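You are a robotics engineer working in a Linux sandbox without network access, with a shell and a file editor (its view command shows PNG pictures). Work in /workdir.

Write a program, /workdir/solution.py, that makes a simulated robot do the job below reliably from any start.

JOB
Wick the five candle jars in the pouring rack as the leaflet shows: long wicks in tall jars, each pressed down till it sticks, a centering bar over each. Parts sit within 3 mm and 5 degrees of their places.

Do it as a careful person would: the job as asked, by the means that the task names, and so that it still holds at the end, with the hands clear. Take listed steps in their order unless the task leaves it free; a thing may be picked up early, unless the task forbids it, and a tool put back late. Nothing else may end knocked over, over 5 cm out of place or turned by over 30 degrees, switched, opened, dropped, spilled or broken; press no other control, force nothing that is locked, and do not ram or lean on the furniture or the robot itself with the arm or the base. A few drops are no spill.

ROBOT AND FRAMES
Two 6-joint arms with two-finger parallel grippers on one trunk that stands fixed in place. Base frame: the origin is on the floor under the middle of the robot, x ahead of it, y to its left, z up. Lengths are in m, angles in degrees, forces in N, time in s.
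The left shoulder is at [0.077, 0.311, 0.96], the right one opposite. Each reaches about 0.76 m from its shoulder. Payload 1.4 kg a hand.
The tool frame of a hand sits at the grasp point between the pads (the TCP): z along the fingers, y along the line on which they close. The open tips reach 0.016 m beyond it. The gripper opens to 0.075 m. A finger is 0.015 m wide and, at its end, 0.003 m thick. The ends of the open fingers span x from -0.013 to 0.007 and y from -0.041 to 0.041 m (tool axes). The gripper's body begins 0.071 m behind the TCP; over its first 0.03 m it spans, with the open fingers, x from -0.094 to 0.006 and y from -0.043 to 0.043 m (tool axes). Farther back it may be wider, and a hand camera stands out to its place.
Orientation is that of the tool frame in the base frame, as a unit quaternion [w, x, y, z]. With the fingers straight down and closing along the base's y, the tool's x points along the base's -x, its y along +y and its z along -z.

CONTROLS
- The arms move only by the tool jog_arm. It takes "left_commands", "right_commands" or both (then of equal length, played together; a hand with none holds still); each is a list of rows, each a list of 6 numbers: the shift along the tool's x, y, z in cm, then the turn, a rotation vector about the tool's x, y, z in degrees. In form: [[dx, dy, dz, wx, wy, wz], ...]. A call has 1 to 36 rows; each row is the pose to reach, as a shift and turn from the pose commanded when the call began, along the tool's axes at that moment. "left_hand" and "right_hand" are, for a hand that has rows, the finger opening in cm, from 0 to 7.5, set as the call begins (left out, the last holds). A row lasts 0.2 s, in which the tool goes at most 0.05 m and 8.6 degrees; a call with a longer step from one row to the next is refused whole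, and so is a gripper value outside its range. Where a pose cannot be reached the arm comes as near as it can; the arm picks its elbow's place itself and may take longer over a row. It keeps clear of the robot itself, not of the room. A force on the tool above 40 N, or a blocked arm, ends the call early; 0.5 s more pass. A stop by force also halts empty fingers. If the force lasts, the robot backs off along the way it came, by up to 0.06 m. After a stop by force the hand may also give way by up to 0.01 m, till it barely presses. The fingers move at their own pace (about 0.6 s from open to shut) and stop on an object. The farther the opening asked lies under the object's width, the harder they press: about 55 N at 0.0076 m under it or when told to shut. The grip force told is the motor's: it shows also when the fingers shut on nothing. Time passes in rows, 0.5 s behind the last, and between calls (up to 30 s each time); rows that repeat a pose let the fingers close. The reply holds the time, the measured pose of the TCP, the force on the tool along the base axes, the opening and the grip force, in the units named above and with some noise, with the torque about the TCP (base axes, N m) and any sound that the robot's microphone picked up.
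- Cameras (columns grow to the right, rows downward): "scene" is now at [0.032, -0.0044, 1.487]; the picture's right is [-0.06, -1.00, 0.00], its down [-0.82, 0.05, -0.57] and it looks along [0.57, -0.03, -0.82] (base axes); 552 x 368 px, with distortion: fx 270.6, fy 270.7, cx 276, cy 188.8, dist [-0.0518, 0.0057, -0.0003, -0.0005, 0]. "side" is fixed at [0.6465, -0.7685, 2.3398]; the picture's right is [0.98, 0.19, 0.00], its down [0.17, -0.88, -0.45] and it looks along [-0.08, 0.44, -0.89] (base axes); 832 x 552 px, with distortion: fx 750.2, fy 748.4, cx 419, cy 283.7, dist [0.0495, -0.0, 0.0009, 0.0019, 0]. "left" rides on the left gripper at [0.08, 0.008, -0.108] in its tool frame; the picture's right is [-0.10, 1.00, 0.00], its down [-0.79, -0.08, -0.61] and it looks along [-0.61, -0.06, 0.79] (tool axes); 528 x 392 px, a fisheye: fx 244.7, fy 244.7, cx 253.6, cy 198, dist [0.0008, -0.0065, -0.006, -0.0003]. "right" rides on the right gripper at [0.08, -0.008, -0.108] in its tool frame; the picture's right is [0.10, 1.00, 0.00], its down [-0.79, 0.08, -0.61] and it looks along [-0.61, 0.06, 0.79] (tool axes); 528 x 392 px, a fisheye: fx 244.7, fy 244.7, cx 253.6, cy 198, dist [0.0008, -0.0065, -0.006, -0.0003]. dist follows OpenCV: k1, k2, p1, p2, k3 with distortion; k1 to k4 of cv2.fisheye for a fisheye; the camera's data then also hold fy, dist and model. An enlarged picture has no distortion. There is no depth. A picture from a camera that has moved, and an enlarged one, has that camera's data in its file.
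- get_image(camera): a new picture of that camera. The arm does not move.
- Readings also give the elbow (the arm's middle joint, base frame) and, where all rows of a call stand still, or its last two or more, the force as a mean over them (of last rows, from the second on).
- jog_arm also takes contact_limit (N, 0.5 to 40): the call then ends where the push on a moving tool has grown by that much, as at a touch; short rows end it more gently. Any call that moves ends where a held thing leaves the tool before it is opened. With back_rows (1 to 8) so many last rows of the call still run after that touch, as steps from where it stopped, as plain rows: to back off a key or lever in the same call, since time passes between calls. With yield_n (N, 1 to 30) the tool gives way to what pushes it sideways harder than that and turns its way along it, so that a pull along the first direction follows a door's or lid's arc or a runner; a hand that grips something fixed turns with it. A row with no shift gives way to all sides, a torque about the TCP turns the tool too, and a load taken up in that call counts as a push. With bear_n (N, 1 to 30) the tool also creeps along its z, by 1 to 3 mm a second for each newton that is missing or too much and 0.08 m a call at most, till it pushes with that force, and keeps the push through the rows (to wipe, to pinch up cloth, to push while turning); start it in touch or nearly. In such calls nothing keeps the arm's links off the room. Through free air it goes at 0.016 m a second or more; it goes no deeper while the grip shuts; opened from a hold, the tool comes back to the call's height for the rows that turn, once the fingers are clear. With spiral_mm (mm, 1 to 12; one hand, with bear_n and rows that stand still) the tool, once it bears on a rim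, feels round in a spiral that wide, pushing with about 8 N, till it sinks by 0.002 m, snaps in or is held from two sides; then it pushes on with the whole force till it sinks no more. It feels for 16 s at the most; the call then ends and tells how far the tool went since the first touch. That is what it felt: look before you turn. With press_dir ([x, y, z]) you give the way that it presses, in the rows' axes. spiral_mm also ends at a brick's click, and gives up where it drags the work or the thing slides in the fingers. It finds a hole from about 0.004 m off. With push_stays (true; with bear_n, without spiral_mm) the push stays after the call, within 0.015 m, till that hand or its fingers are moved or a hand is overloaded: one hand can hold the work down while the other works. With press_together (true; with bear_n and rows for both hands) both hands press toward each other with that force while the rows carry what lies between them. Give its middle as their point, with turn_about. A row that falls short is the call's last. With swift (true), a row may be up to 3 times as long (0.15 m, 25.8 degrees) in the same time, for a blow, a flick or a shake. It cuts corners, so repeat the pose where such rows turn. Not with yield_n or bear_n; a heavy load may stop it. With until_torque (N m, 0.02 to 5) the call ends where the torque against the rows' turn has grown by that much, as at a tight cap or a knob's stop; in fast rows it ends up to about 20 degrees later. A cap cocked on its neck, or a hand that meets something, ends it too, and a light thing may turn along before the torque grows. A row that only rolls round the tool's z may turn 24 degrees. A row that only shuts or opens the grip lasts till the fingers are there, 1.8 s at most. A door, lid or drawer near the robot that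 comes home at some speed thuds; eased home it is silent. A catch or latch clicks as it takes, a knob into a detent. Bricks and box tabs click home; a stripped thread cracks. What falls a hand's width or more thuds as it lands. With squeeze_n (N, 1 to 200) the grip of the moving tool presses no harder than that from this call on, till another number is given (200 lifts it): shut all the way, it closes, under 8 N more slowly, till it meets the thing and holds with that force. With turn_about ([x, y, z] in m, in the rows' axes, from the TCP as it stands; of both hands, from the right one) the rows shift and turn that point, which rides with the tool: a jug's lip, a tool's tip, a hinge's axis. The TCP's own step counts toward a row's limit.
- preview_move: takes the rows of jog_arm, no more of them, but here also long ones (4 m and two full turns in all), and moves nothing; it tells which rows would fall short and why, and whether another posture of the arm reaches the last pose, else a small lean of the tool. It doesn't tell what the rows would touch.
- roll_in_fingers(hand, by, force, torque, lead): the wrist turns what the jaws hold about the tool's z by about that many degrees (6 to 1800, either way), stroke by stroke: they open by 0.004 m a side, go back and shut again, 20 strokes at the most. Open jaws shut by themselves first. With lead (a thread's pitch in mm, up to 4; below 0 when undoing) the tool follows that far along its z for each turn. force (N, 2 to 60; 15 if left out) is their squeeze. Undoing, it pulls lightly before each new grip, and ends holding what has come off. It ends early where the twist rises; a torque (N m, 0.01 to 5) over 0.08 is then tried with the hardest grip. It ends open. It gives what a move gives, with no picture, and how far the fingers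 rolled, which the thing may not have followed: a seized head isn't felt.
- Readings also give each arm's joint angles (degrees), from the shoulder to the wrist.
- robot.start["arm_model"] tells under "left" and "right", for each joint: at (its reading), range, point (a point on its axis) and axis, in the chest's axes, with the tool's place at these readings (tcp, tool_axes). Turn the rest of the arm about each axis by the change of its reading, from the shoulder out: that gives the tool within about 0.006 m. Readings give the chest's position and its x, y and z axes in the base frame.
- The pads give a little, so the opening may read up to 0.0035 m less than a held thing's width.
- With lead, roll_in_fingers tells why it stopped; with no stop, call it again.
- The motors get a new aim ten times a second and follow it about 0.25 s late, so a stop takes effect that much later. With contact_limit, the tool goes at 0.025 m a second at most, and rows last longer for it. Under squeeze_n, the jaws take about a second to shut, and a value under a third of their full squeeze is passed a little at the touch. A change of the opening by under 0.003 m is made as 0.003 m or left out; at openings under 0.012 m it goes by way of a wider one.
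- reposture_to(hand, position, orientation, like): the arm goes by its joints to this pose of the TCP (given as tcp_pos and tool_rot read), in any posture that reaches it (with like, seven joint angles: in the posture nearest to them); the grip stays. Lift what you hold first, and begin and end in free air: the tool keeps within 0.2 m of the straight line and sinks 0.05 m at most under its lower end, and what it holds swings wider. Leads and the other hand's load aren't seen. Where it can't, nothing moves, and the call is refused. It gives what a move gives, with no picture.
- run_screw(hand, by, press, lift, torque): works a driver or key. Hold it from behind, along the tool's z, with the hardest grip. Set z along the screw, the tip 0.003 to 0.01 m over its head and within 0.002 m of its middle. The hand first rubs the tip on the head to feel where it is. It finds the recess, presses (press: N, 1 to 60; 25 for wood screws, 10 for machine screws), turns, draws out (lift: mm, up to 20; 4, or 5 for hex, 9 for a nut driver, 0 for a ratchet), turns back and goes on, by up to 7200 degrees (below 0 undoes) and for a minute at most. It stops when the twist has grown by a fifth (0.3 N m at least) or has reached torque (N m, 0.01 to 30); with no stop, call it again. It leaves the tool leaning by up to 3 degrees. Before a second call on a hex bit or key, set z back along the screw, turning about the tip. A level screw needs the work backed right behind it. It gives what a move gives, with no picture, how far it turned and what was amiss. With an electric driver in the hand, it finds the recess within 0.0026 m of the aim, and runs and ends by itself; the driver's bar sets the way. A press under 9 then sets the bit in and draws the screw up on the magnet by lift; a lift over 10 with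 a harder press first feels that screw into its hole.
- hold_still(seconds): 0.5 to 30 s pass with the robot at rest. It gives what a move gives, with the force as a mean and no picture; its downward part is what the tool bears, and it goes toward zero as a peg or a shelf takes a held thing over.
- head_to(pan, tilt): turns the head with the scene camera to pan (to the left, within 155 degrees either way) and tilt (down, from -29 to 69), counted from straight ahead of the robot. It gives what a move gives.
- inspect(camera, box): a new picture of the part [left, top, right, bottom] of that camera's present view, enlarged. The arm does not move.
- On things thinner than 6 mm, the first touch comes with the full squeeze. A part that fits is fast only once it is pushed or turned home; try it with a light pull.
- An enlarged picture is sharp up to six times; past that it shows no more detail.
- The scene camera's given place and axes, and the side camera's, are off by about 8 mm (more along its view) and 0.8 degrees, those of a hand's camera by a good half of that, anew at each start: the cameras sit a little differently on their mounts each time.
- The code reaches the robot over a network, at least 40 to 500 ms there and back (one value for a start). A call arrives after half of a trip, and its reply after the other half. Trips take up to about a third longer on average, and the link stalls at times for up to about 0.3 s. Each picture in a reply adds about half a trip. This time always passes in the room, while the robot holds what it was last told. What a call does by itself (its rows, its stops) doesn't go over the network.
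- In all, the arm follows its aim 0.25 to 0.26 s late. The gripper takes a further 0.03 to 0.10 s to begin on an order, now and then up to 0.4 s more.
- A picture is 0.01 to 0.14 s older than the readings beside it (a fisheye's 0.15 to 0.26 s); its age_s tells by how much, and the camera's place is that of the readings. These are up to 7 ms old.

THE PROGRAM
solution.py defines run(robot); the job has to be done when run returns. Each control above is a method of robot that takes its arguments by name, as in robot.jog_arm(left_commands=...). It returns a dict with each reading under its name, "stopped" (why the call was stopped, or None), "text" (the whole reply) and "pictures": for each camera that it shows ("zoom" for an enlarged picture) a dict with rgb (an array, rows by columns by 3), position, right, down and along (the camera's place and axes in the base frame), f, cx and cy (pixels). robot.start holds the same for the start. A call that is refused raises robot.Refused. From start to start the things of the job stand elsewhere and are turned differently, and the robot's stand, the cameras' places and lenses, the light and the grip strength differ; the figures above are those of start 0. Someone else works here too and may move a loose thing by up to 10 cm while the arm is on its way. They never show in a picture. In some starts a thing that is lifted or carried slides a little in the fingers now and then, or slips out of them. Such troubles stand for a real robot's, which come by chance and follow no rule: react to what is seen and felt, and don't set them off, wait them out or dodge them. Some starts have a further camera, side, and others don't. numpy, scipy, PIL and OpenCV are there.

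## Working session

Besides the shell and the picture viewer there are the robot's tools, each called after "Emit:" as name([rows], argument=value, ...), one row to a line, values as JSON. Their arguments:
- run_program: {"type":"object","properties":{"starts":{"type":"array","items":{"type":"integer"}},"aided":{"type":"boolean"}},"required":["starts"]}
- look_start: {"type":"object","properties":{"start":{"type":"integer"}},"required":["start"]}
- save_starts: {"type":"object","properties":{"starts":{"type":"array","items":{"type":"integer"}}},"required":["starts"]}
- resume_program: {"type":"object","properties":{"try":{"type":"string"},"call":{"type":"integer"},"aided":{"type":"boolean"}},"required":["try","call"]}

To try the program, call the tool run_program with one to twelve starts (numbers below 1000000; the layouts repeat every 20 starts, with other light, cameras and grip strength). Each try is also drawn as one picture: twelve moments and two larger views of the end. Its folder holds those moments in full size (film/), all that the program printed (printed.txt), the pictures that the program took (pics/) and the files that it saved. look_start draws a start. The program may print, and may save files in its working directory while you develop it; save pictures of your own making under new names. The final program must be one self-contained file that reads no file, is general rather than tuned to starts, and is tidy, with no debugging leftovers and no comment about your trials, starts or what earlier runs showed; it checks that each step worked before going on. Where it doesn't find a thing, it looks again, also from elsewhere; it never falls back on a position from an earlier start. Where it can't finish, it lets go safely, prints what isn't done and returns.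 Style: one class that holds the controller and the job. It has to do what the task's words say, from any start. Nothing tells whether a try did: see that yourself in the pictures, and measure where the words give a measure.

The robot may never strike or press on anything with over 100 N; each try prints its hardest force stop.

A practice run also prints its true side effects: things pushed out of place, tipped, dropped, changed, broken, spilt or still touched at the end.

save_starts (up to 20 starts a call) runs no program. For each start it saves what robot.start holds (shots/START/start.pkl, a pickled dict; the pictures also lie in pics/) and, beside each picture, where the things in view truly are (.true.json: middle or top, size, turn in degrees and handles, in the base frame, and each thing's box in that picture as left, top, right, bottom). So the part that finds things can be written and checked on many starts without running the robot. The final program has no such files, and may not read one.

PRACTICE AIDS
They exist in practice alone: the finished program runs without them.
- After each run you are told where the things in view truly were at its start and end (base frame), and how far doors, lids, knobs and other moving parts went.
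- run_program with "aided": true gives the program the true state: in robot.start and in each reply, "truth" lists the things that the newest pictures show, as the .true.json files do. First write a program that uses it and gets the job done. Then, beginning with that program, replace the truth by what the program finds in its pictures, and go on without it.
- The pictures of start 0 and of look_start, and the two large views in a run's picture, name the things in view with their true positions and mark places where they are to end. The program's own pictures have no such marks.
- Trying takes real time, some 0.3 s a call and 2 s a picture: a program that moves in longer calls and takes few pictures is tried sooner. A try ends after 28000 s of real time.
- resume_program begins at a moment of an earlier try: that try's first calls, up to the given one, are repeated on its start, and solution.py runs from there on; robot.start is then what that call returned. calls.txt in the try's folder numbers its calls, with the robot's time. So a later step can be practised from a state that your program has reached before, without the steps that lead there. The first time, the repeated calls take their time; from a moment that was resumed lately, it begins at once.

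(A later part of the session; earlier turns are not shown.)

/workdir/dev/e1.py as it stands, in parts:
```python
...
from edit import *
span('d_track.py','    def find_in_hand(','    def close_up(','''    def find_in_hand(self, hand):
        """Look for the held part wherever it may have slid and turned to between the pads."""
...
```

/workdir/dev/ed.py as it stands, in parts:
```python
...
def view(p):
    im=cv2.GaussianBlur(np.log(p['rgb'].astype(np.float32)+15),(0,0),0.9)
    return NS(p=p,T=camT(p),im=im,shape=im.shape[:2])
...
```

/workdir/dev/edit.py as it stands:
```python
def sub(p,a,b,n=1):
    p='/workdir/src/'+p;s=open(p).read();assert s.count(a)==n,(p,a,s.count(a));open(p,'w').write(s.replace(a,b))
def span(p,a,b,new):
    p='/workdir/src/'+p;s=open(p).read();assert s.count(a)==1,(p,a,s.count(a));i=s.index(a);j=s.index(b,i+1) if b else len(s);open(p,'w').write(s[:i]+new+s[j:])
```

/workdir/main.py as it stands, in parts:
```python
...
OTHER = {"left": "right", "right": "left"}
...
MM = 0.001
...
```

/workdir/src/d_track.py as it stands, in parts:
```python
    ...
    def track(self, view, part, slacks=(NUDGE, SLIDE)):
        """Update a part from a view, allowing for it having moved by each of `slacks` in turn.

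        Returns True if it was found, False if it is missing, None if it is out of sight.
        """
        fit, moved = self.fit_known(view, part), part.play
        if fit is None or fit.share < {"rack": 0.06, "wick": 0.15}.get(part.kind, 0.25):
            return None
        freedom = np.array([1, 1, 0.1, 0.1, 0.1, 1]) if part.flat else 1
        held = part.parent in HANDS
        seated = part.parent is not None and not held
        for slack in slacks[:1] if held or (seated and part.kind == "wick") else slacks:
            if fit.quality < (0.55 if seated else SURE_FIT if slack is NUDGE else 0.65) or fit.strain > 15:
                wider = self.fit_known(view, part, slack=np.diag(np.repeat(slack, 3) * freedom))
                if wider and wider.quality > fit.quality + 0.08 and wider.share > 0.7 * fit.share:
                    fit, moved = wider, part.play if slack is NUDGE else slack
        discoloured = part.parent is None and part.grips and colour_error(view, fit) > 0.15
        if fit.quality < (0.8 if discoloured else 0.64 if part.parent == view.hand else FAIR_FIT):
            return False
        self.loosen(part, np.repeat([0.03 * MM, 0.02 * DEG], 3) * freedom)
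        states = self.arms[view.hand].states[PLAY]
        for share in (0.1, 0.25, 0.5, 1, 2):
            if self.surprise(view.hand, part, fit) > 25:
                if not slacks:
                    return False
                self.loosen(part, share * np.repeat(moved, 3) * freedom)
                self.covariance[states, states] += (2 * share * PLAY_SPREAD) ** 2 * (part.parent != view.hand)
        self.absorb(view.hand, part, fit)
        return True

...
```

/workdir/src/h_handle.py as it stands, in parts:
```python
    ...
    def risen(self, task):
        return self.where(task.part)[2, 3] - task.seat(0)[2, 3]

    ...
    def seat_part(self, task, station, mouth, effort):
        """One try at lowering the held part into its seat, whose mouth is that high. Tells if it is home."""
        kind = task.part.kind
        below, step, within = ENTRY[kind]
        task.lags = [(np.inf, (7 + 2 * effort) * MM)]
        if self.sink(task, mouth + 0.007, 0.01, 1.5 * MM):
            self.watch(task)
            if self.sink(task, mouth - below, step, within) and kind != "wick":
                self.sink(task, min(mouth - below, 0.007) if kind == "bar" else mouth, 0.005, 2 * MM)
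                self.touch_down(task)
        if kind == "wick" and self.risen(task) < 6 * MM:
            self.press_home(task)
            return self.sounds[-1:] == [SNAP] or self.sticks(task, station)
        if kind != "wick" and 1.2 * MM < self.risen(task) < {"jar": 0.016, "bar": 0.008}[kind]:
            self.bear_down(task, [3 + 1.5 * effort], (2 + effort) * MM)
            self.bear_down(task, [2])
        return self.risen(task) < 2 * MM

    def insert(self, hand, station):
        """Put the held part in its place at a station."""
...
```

```bash
cd /workdir && awk 'NR>=1175 && NR<=1330' runs/019_start561/out.txt | grep -v "^      err" | cut -c1-160 | head -120
```

```text
      short wick: True q0.82/s0/v0.34 d (-0.1 0.1 0.0) (-0.1 -0.2 0.0) now (550.0 69.0 763.5) t0.2 y104.2
    view 153 left f895 grain 0.015 call 469
      short jar: True q0.84/s3/v0.74 d (0.2 0.2 0.0) (0.1 -0.0 -0.0) now (550.9 69.5 758.2) t0.3 y44.5
      short wick: True q0.87/s1/v0.44 d (0.5 0.8 -0.1) (0.1 -0.0 -0.0) now (550.5 69.7 763.4) t0.2 y104.2
  CHECK_WAY_UP short wick [1784s t851]
  SITS short wick 4 True [0.41 0.1 ]
  SITS short wick 4 True [0.41 0.1 ]
  REGISTER short wick 4 [1784s t851]
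PRINT the short wick is in place at ring 5
CHECKPOINT 469 call 469
FILL wick 1 [1785s t851]
  PLAN right tall wick at (407.1 -154.3 750.1) t0.1 y142.5 cost 0.4 width 3 tool (405.1 -149.6 834.6) head-67 lean-20 side0  1s
  PICK  [1786s t851]
    jog right n1 {'right_hand': 1.7000000000000002} t855 at (453.7 -86.9 920.8) lag (-0.3 -0.6 0.5) (-0.0 -0.2 -0.1) F (0.4 -0.9 0.3) w 0.0168 
  TRAVEL right (405.0 -149.6 879.6) head-67 lean-20 side0 [1788s t855]
    jog right n27  t862 at (402.9 -150.0 880.4) lag (-1.2 -0.7 0.5) (0.4 0.2 0.4) F (-0.7 0.4 0.9) w 0.0168 
    view 154 right f1180 grain 0.012 call 473
      reconsider tall wick (407.1 -154.3 750.1) t0.1 y142.5 ['64/0.89', '52/0.85']
      tall wick: True q0.89/s2/v1.00 d (-0.0 -0.0 -0.1) (-0.0 0.0 -0.0) now (407.1 -154.3 750.1) t0.0 y142.5
    jog right n2  t864 at (405.0 -148.6 859.5) lag (-0.1 1.0 2.6) (0.2 -0.0 0.1) F (1.0 0.4 -0.3) w 0.0168 
    view 155 right f1088 grain 0.014 call 475
      tall wick: True q0.88/s3/v1.00 d (0.0 -0.0 -0.0) (0.0 -0.0 0.0) now (407.1 -154.4 750.0) t0.0 y142.5
    jog right n2  t866 at (405.5 -148.1 837.2) lag (0.3 1.5 2.8) (0.2 -0.0 -0.0) F (-0.6 -0.7 0.9) w 0.0168 
    jog right n1  t867 at (405.2 -149.4 835.1) lag (0.4 1.3 2.5) (0.1 -0.1 -0.2) F (-0.2 -0.2 0.6) w 0.0168 
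    view 156 right f973 grain 0.016 call 478
      tall wick: True q0.89/s4/v1.00 d (0.0 -0.1 -0.0) (-0.0 -0.0 -0.0) now (407.1 -154.4 750.0) t0.0 y142.5
    jog right n1  t868 at (405.0 -149.7 834.7) lag (0.2 1.2 2.1) (0.2 -0.0 -0.2) F (-0.8 0.2 0.2) w 0.0168 
    jog right n1 {'right_hand': 0, 'squeeze_n': 200} t870 at (405.3 -149.8 834.4) lag (0.5 1.1 1.9) (0.2 -0.2 -0.2) F (-0.3 1.1 2.3) w 0.0016 
  -> pick True
  INSERT right 1 [1803s t870]
  LIFT right [1803s t870]
    jog right n4  t871 at (403.6 -151.2 855.5) lag (-1.5 -0.2 -4.0) (-0.2 0.5 -0.1) F (-1.3 -0.1 -0.3) w 0.0016 
    view 157 right f966 grain 0.016 call 482
      tall wick: True q0.91/s1/v0.73 d (0.5 -0.0 0.2) (1.0 0.4 -0.0) now (405.0 -156.5 771.5) t1.1 y142.5
  BRING tall wick rise -13.7 0.0780 [1808s t871]
  TRAVEL right (541.8 -169.6 925.8) head44 lean-21 side0 [1808s t871]
    jog right n5  t874 at (402.5 -151.6 927.3) lag (-0.9 -0.1 -3.4) (0.0 0.2 0.1) F (1.9 0.3 -0.1) w 0.0016 
    jog right n22  t879 at (540.6 -169.7 933.8) lag (-1.4 0.0 3.1) (-0.2 -0.2 0.0) F (-2.5 -0.8 -0.5) w 0.0016 
    jog right n2  t880 at (541.5 -169.6 929.3) lag (-0.4 -0.0 3.4) (-0.2 -0.2 0.0) F (0.4 0.2 0.6) w 0.0016 
    view 158 right f590 grain 0.024 call 486
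      tall jar: True q0.62/s3/v0.75 d (0.2 -0.1 0.0) (-0.1 -0.0 0.0) now (546.6 -164.8 757.6) t0.3 y-106.0
      tall wick: True q0.78/s11/v0.74 d (-0.2 -0.2 0.0) (0.9 -0.8 0.0) now (546.1 -164.5 845.3) t1.2 y-105.8
  POST_WATCH tall wick rise 78.0 0.0600 [1821s t880]
    jog left n2  t882 at (544.5 72.8 876.7) lag (-1.1 0.4 -6.4) (0.2 0.3 -0.1) F (0.2 -0.2 -1.4) w 0.0168 
    jog left n12  t885 at (413.5 -37.7 935.4) lag (1.8 2.3 -0.9) (0.4 0.2 -0.1) F (1.3 -1.3 0.1) w 0.0168 
    jog left n1 {'left_hand': 7.5} t886 at (412.5 -38.4 934.5) lag (0.6 1.0 -1.6) (0.2 -0.1 -0.2) F (1.1 -0.1 0.5) w 0.0749 
    view 159 left f707 grain 0.017 call 490
      tall jar: True q0.71/s9/v0.72 d (-0.3 -0.1 -0.0) (0.0 0.0 -0.1) now (546.3 -164.9 757.6) t0.3 y-106.1
      tall wick: True q0.63/s5/v0.78 q0.68/s1/v0.78 d (0.0 0.1 0.5) (-0.1 0.2 -0.0) now (545.7 -165.0 845.0) t1.0 y-105.7
    view 160 right f600 grain 0.023 call 491
      tall jar: True q0.63/s3/v0.75 d (-0.0 0.1 0.0) (-0.0 0.0 0.0) now (546.2 -164.8 757.7) t0.3 y-106.1
      tall wick: True q0.73/s6/v0.74 q0.77/s1/v0.76 d (-0.0 -0.1 -0.1) (0.0 -0.0 -0.0) now (545.7 -164.8 845.3) t1.0 y-105.8
  SEAT_PART tall wick rise 78.0 1 0.0030 0 [1834s t886]
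  SINK tall wick rise 78.0 0.0100 0.0100 0.0015 [1834s t886]
    jog right n4  t890 at (543.5 -168.3 920.1) lag (0.5 -0.3 4.4) (0.3 -0.6 0.2) F (0.4 0.1 0.7) w 0.0016 
    jog right n4  t892 at (543.2 -169.7 908.3) lag (0.9 -1.6 2.5) (0.0 -0.3 -0.1) F (3.9 0.3 1.1) w 0.002 
    jog right n2  t893 at (543.0 -168.2 907.8) lag (0.8 -0.8 2.0) (0.0 -0.3 0.0) F (-1.8 0.2 -0.1) w 0.002 
    jog right n4  t894 at (543.6 -168.0 900.2) lag (1.4 -0.7 4.4) (-0.0 -0.4 0.0) F (-1.0 1.0 0.5) w 0.002 
    jog right n4  t896 at (542.4 -168.2 888.0) lag (0.6 -0.9 2.2) (0.1 -0.1 0.2) F (-0.6 -0.3 -0.3) w 0.002 
    jog right n4  t897 at (543.7 -168.0 879.8) lag (1.6 -0.7 4.0) (0.1 -0.3 0.1) F (0.7 -1.1 0.7) w 0.002 
    jog right n4  t899 at (542.8 -168.2 869.2) lag (1.0 -0.9 3.4) (0.1 -0.4 0.1) F (0.5 -0.1 0.6) w 0.002 
    jog right n4  t900 at (543.0 -167.9 859.6) lag (1.3 -0.7 3.9) (0.1 -0.5 0.1) F (0.7 0.4 1.0) w 0.002 
    jog right n2  t901 at (542.7 -168.0 858.2) lag (1.1 -0.7 4.3) (0.1 -0.6 0.1) F (0.5 -0.1 1.0) w 0.002 
  -> sink True risen 10.5
    view 161 left f1014 grain 0.015 call 501
      tall jar: True q0.78/s6/v0.71 d (-0.0 0.0 0.0) (0.0 -0.0 -0.0) now (546.2 -164.7 757.7) t0.3 y-106.1
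      tall wick: None q0.76/s1/v0.14 d (0.0 0.0 0.0) (0.0 0.0 0.0) now (546.3 -164.6 774.1) t0.1 y-105.7
    view 162 right f763 grain 0.024 call 502
      tall jar: True q0.79/s6/v0.69 d (-0.1 0.3 0.0) (-0.0 -0.0 -0.0) now (546.1 -164.5 757.7) t0.3 y-106.1
      tall wick: True q0.67/s2/v0.21 q0.88/s7/v0.32 d (-1.4 -1.5 -3.1) (3.8 -3.3 -0.0) now (545.3 -166.6 771.0) t5.1 y-105.6
  SINK tall wick rise 6.2 -0.0000 0.0040 0.0012 [1855s t901]
    jog right n4  t904 at (549.1 -160.5 855.6) lag (1.3 -0.6 2.6) (0.5 -0.7 0.1) F (-2.6 -1.4 -0.6) w 0.002 
    jog right n2  t906 at (549.0 -160.8 852.8) lag (1.3 -0.4 3.9) (0.4 -0.7 0.1) F (-2.6 -0.4 0.0) w 0.002 
    jog right n2  t907 at (549.4 -160.7 852.5) lag (1.7 -0.3 5.5) (0.5 -0.9 0.1) F (1.0 0.8 0.7) w 0.002 
    jog right n2  t908 at (549.3 -160.9 848.8) lag (1.9 -0.4 3.4) (0.3 -0.5 0.1) F (-3.0 -1.3 0.4) w 0.002 
  -> sink True risen -2.0
  PRESS_HOME tall wick rise -5.5 [1864s t908]
  BEAR_DOWN tall wick rise -5.5  [1864s t908]
    jog right n5  t909 at (549.3 -161.0 847.5) lag (12.0 2.8 16.3) (1.2 -3.4 0.1) F (-1.2 0.1 2.8) w 0.002 
  BEAR_DOWN tall wick rise 0.0  [1871s t909]
    jog right n5  t911 at (548.8 -161.1 845.8) lag (22.5 6.4 33.5) (2.2 -6.4 0.2) F (-1.0 -0.5 7.3) w 0.002 
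  BEAR_DOWN tall wick rise 0.0  [1877s t911]
    jog right n5  t913 at (548.4 -160.9 844.8) lag (31.5 9.6 47.0) (2.8 -9.0 0.2) F (2.6 0.3 12.6) w 0.002 
  BEAR_DOWN tall wick rise 0.0  [1883s t913]
    jog right n4  t914 at (548.1 -161.0 843.9) lag (38.5 11.9 56.7) (3.4 -10.8 0.1) F (1.5 0.6 14.5) w 0.002 
  BEAR_DOWN tall wick rise 0.0  [1888s t914]
    jog right n4  t916 at (547.7 -161.7 843.4) lag (45.7 13.6 66.3) (4.1 -12.5 0.2) F (-1.0 -1.4 17.2) w 0.002 
  BEAR_DOWN tall wick rise 0.0  [1893s t916]
    jog right n4  t917 at (547.4 -162.1 842.5) lag (53.2 15.8 75.4) (4.5 -14.2 0.1) F (-1.1 0.4 19.4) w 0.002 
  BEAR_DOWN tall wick rise 0.0  [1898s t917]
    jog right n4  t918 at (545.7 -162.5 840.2) lag (59.5 17.9 82.6) (5.1 -15.7 0.1) F (0.3 -0.7 21.1) w 0.002 
  BEAR_DOWN tall wick rise 0.0  [1903s t918]
    jog right n4  t920 at (545.5 -162.2 839.6) lag (67.4 20.8 91.3) (5.6 -17.5 0.2) F (0.4 -0.7 25.8) w 0.002 
  BEAR_DOWN tall wick rise 0.0  [1908s t920]
    jog right n19  t924 at (549.5 -160.9 848.9) lag (3.0 -0.2 0.0) (-0.0 -0.8 0.0) F (2.5 0.6 0.7) w 0.002 
    slid 0.9
  -> press_home None risen -1.0
  STICKS tall wick rise 0.0 1 [1924s t924]
    jog right n2  t925 at (549.4 -161.0 850.7) lag (-0.1 -1.2 -3.3) (-0.2 0.2 -0.1) F (0.4 0.4 0.0) w 0.002 
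    jog right n2  t926 at (550.9 -160.4 854.5) lag (0.5 -0.9 -1.6) (-0.2 0.2 0.1) F (-0.3 -0.4 0.0) w 0.002 
    view 163 left f1036 grain 0.015 call 518
      tall jar: True q0.77/s0/v0.71 d (0.3 0.0 -0.1) (0.1 -0.1 0.0) now (546.4 -164.5 757.6) t0.3 y-106.1
      tall wick: None - d (0.0 0.0 0.0) (0.0 0.0 0.0) now (548.0 -164.6 768.2) t0.2 y-105.8
    view 164 right f815 grain 0.025 call 519
      tall jar: True q0.82/s3/v0.71 d (-0.0 0.1 0.1) (-0.2 0.0 0.0) now (546.4 -164.4 757.7) t0.2 y-106.1
      tall wick: True q0.88/s4/v0.36 d (-0.3 -0.1 -0.8) (-0.0 0.2 0.0) now (547.9 -164.1 767.4) t0.1 y-105.9
  SINK tall wick rise 3.7 -0.0150 0.0040 [1935s t926]
    jog right n3  t930 at (550.0 -160.7 852.8) lag (2.3 -0.3 2.1) (0.0 -0.4 0.0) F (0.3 -0.3 0.1) w 0.002 
    jog right n2  t931 at (549.4 -160.7 849.3) lag (1.7 -0.4 2.6) (0.0 -0.4 0.0) F (1.2 0.0 -0.2) w 0.002 
    jog right n2  t932 at (549.8 -160.9 848.3) lag (2.1 -0.5 5.7) (0.0 -0.4 0.0) F (3.3 0.9 3.7) w 0.002 
    jog right n2  t933 at (550.0 -160.9 847.9) lag (2.3 -0.5 9.3) (0.0 -0.4 0.0) F (3.2 1.5 7.1) w 0.002 
    jog right n2  t934 at (550.1 -160.6 847.3) lag (2.4 -0.2 12.7) (0.1 -0.5 0.1) F (5.1 1.3 6.6) w 0.002 
  -> sink False risen -3.5
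  REGISTER tall jar 1 [1952s t934]
  -> sticks False risen -3.5
  -> seat_part False risen -3.5
    jog right n7  t936 at (548.6 -160.1 871.9) lag (0.3 -0.0 -0.1) (-0.1 -0.2 0.1) F (-8.2 -2.8 -2.4) w 0.002 
  SEAT_PART tall wick rise 21.0 1 0.0030 1 [1957s t936]
  SINK tall wick rise 21.0 0.0100 0.0100 0.0015 [1957s t936]
    jog right n4  t937 at (549.5 -160.4 864.5) lag (1.2 -0.2 2.5) (-0.0 -0.3 0.0) F (1.0 0.8 0.8) w 0.002 
```

```bash
cd /workdir && export OMP_NUM_THREADS=1; awk 'NR>=1295 && NR<=1725' runs/019_start561/out.txt | grep -E "tall wick: |view|->|PLAN|TRAVEL|slid|PUT|FAIL|BEAR_DOWN.*xx" | cut -c1-160 | head -70; python3 dev/vw.py 019_start561 160 162 164 166 168 170
```

```text
    view 163 left f1036 grain 0.015 call 518
      tall wick: None - d (0.0 0.0 0.0) (0.0 0.0 0.0) now (548.0 -164.6 768.2) t0.2 y-105.8
    view 164 right f815 grain 0.025 call 519
      tall wick: True q0.88/s4/v0.36 d (-0.3 -0.1 -0.8) (-0.0 0.2 0.0) now (547.9 -164.1 767.4) t0.1 y-105.9
  -> sink False risen -3.5
  -> sticks False risen -3.5
  -> seat_part False risen -3.5
  -> sink True risen 8.8
    view 165 left f1010 grain 0.015 call 529
      tall wick: None q0.71/s21/v0.14 d (0.0 0.0 0.0) (0.0 0.0 0.0) now (546.1 -164.6 772.5) t0.5 y-105.8
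    view 166 right f822 grain 0.023 call 530
      tall wick: True q0.88/s3/v0.38 d (-0.2 -0.1 -0.2) (-0.1 0.1 0.0) now (546.3 -164.6 772.8) t0.6 y-105.8
  -> sink True risen -2.5
    slid 0.3
  -> press_home None risen -1.0
    view 167 left f1037 grain 0.015 call 547
      tall wick: None q0.78/s29/v0.13 d (0.0 0.0 0.0) (0.0 0.0 0.0) now (552.9 -161.5 770.5) t1.2 y-105.9
    view 168 right f770 grain 0.024 call 548
      tall wick: True q0.81/s8/v0.42 d (-0.2 -0.1 -0.5) (-0.1 0.2 0.0) now (552.9 -160.8 770.0) t1.1 y-105.9
  -> sink False risen -4.5
  -> sticks False risen -4.6
  -> seat_part False risen -4.6
  -> sink True risen 8.8
    view 169 left f1019 grain 0.015 call 559
      tall wick: None q0.34/s10/v0.14 d (0.0 0.0 0.0) (0.0 0.0 0.0) now (546.2 -163.6 772.5) t0.2 y-105.9
    view 170 right f815 grain 0.024 call 560
      tall wick: True q0.85/s7/v0.39 d (-0.2 -0.1 -0.2) (-0.1 0.2 0.0) now (546.6 -163.2 772.6) t0.3 y-105.9
  -> sink True risen -1.5
    slid 0.1
    slid 0.1
    slid 0.0
  -> press_home None risen -1.0
    view 171 left f1040 grain 0.015 call 576
      tall wick: None - d (0.0 0.0 0.0) (0.0 0.0 0.0) now (551.7 -162.0 768.2) t0.8 y-105.6
    view 172 right f784 grain 0.024 call 577
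      tall wick: True q0.85/s6/v0.39 d (-0.2 -0.1 -0.2) (-0.1 0.2 -0.0) now (551.9 -161.1 768.4) t0.8 y-105.7
  -> sink False risen -5.0
  -> sticks False risen -5.0
  -> seat_part False risen -5.0
  -> sink True risen 8.7
    view 173 left f1014 grain 0.015 call 588
      tall wick: None q0.68/s32/v0.14 d (0.0 0.0 0.0) (0.0 0.0 0.0) now (546.0 -164.4 772.5) t0.2 y-105.6
    view 174 right f815 grain 0.024 call 589
      tall wick: True q0.87/s5/v0.39 d (-0.2 -0.2 -0.1) (-0.2 0.2 -0.0) now (546.0 -164.2 772.7) t0.4 y-105.7
  -> sink True risen -1.8
    slid 0.1
    slid 0.2
    slid 0.6
  -> press_home None risen -1.0
    view 175 left f1040 grain 0.015 call 606
      tall wick: None - d (0.0 0.0 0.0) (0.0 0.0 0.0) now (551.3 -162.2 769.2) t0.6 y-105.9
    view 176 right f779 grain 0.024 call 607
      tall wick: True q0.84/s4/v0.40 d (-0.2 -0.2 -0.6) (-0.2 0.2 -0.0) now (551.8 -162.0 769.1) t0.5 y-105.9
  -> sink False risen -4.6
  -> sticks False risen -4.6
  -> seat_part False risen -4.6
FAILURE ('wick', 1) RuntimeError("the tall wick doesn't go into its place") insert:2185 < fill:2225 < work:2320
    view 177 right f1024 grain 0.018 call 617
      tall wick: True q0.79/s2/v0.82 d (0.6 0.7 -0.3) (-0.4 0.2 0.0) now (546.5 -163.1 840.1) t0.2 y-105.9
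  PUT_DOWN right (380.4 -2.7 750.0) t0.0 y0.0 [2321s t1057]
  TRAVEL right (382.2 -4.7 858.0) head-60 lean-17 side-0 [2321s t1057]
    view 178 right f1008 grain 0.014 call 622
      tall wick: True q0.84/s5/v0.79 d (0.2 -0.4 -0.6) (0.7 0.5 0.0) now (381.4 -0.7 775.0) t1.2 y150.0
  -> sink True risen 8.7
  -> sink False risen -4.3
    slid 3.3
    view 179 right f1185 grain 0.012 call 636
      tall wick: True q0.94/s2/v1.00 d (-1.4 -0.4 -0.6) (0.2 0.3 0.0) now (379.7 -2.6 748.4) t0.4 y149.9
  TRAVEL right (502.8 -129.8 952.0) head-30 lean-20 side0 [2382s t1089]
    view 180 right f790 grain 0.018 call 640
```

View /workdir/v/a.png

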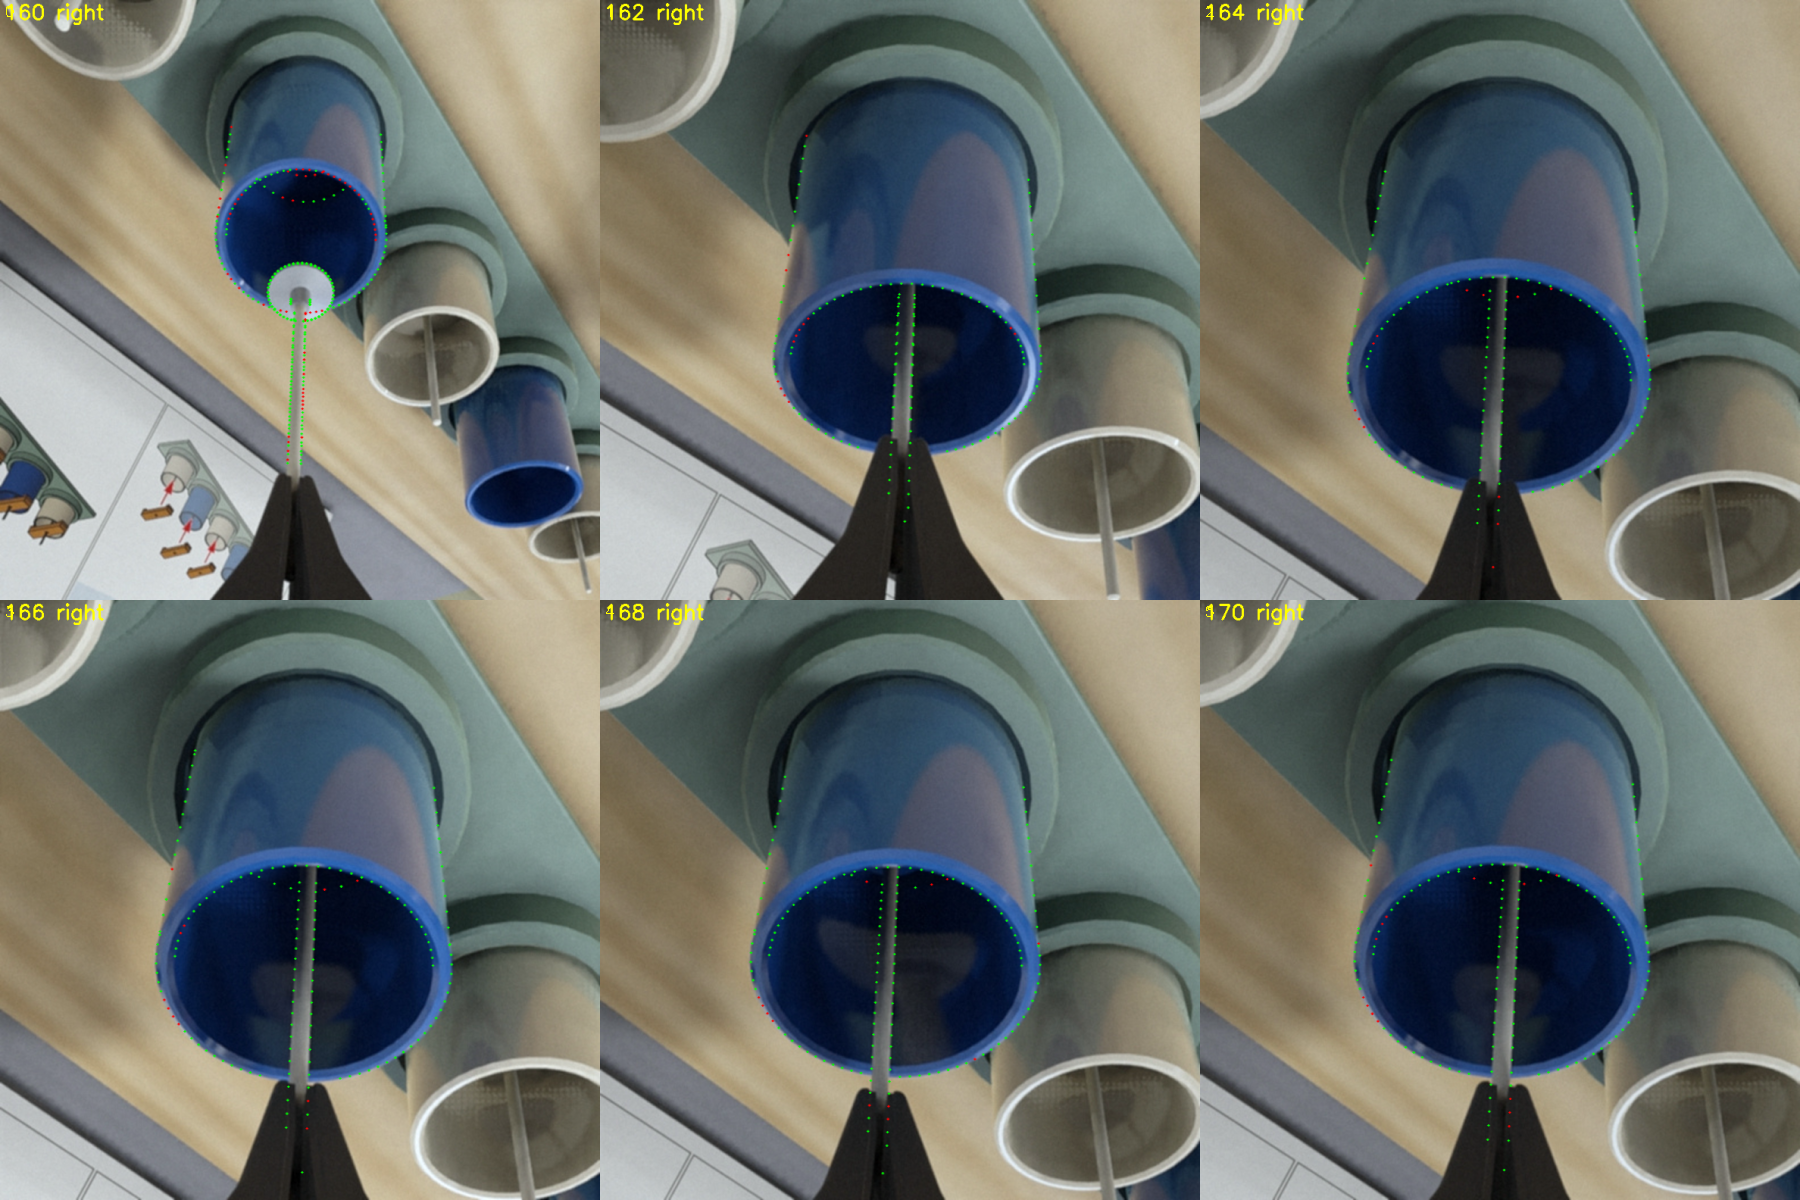

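```bash
cd /workdir && export OMP_NUM_THREADS=1; python3 - <<'E'
import sys;sys.path.insert(0,'dev')
from edit import *
sub('d_track.py','''        if fit is None or fit.share < {"rack": 0.06, "wick": 0.15}.get(part.kind, 0.25):
''','''        least_share = {"rack": 0.06, "wick": 0.15, "bar": 0.45 if part.parent == OTHER[view.hand] else 0.25}
        if fit is None or fit.share < least_share.get(part.kind, 0.25):
''')
sub('h_handle.py','''        return self.risen(task) < 2 * MM
''','''        return self.risen(task) < (2 + 0.8 * effort) * MM
''')
E
bash dev/mk.sh dev/log.py
```

```text
(no output)
```

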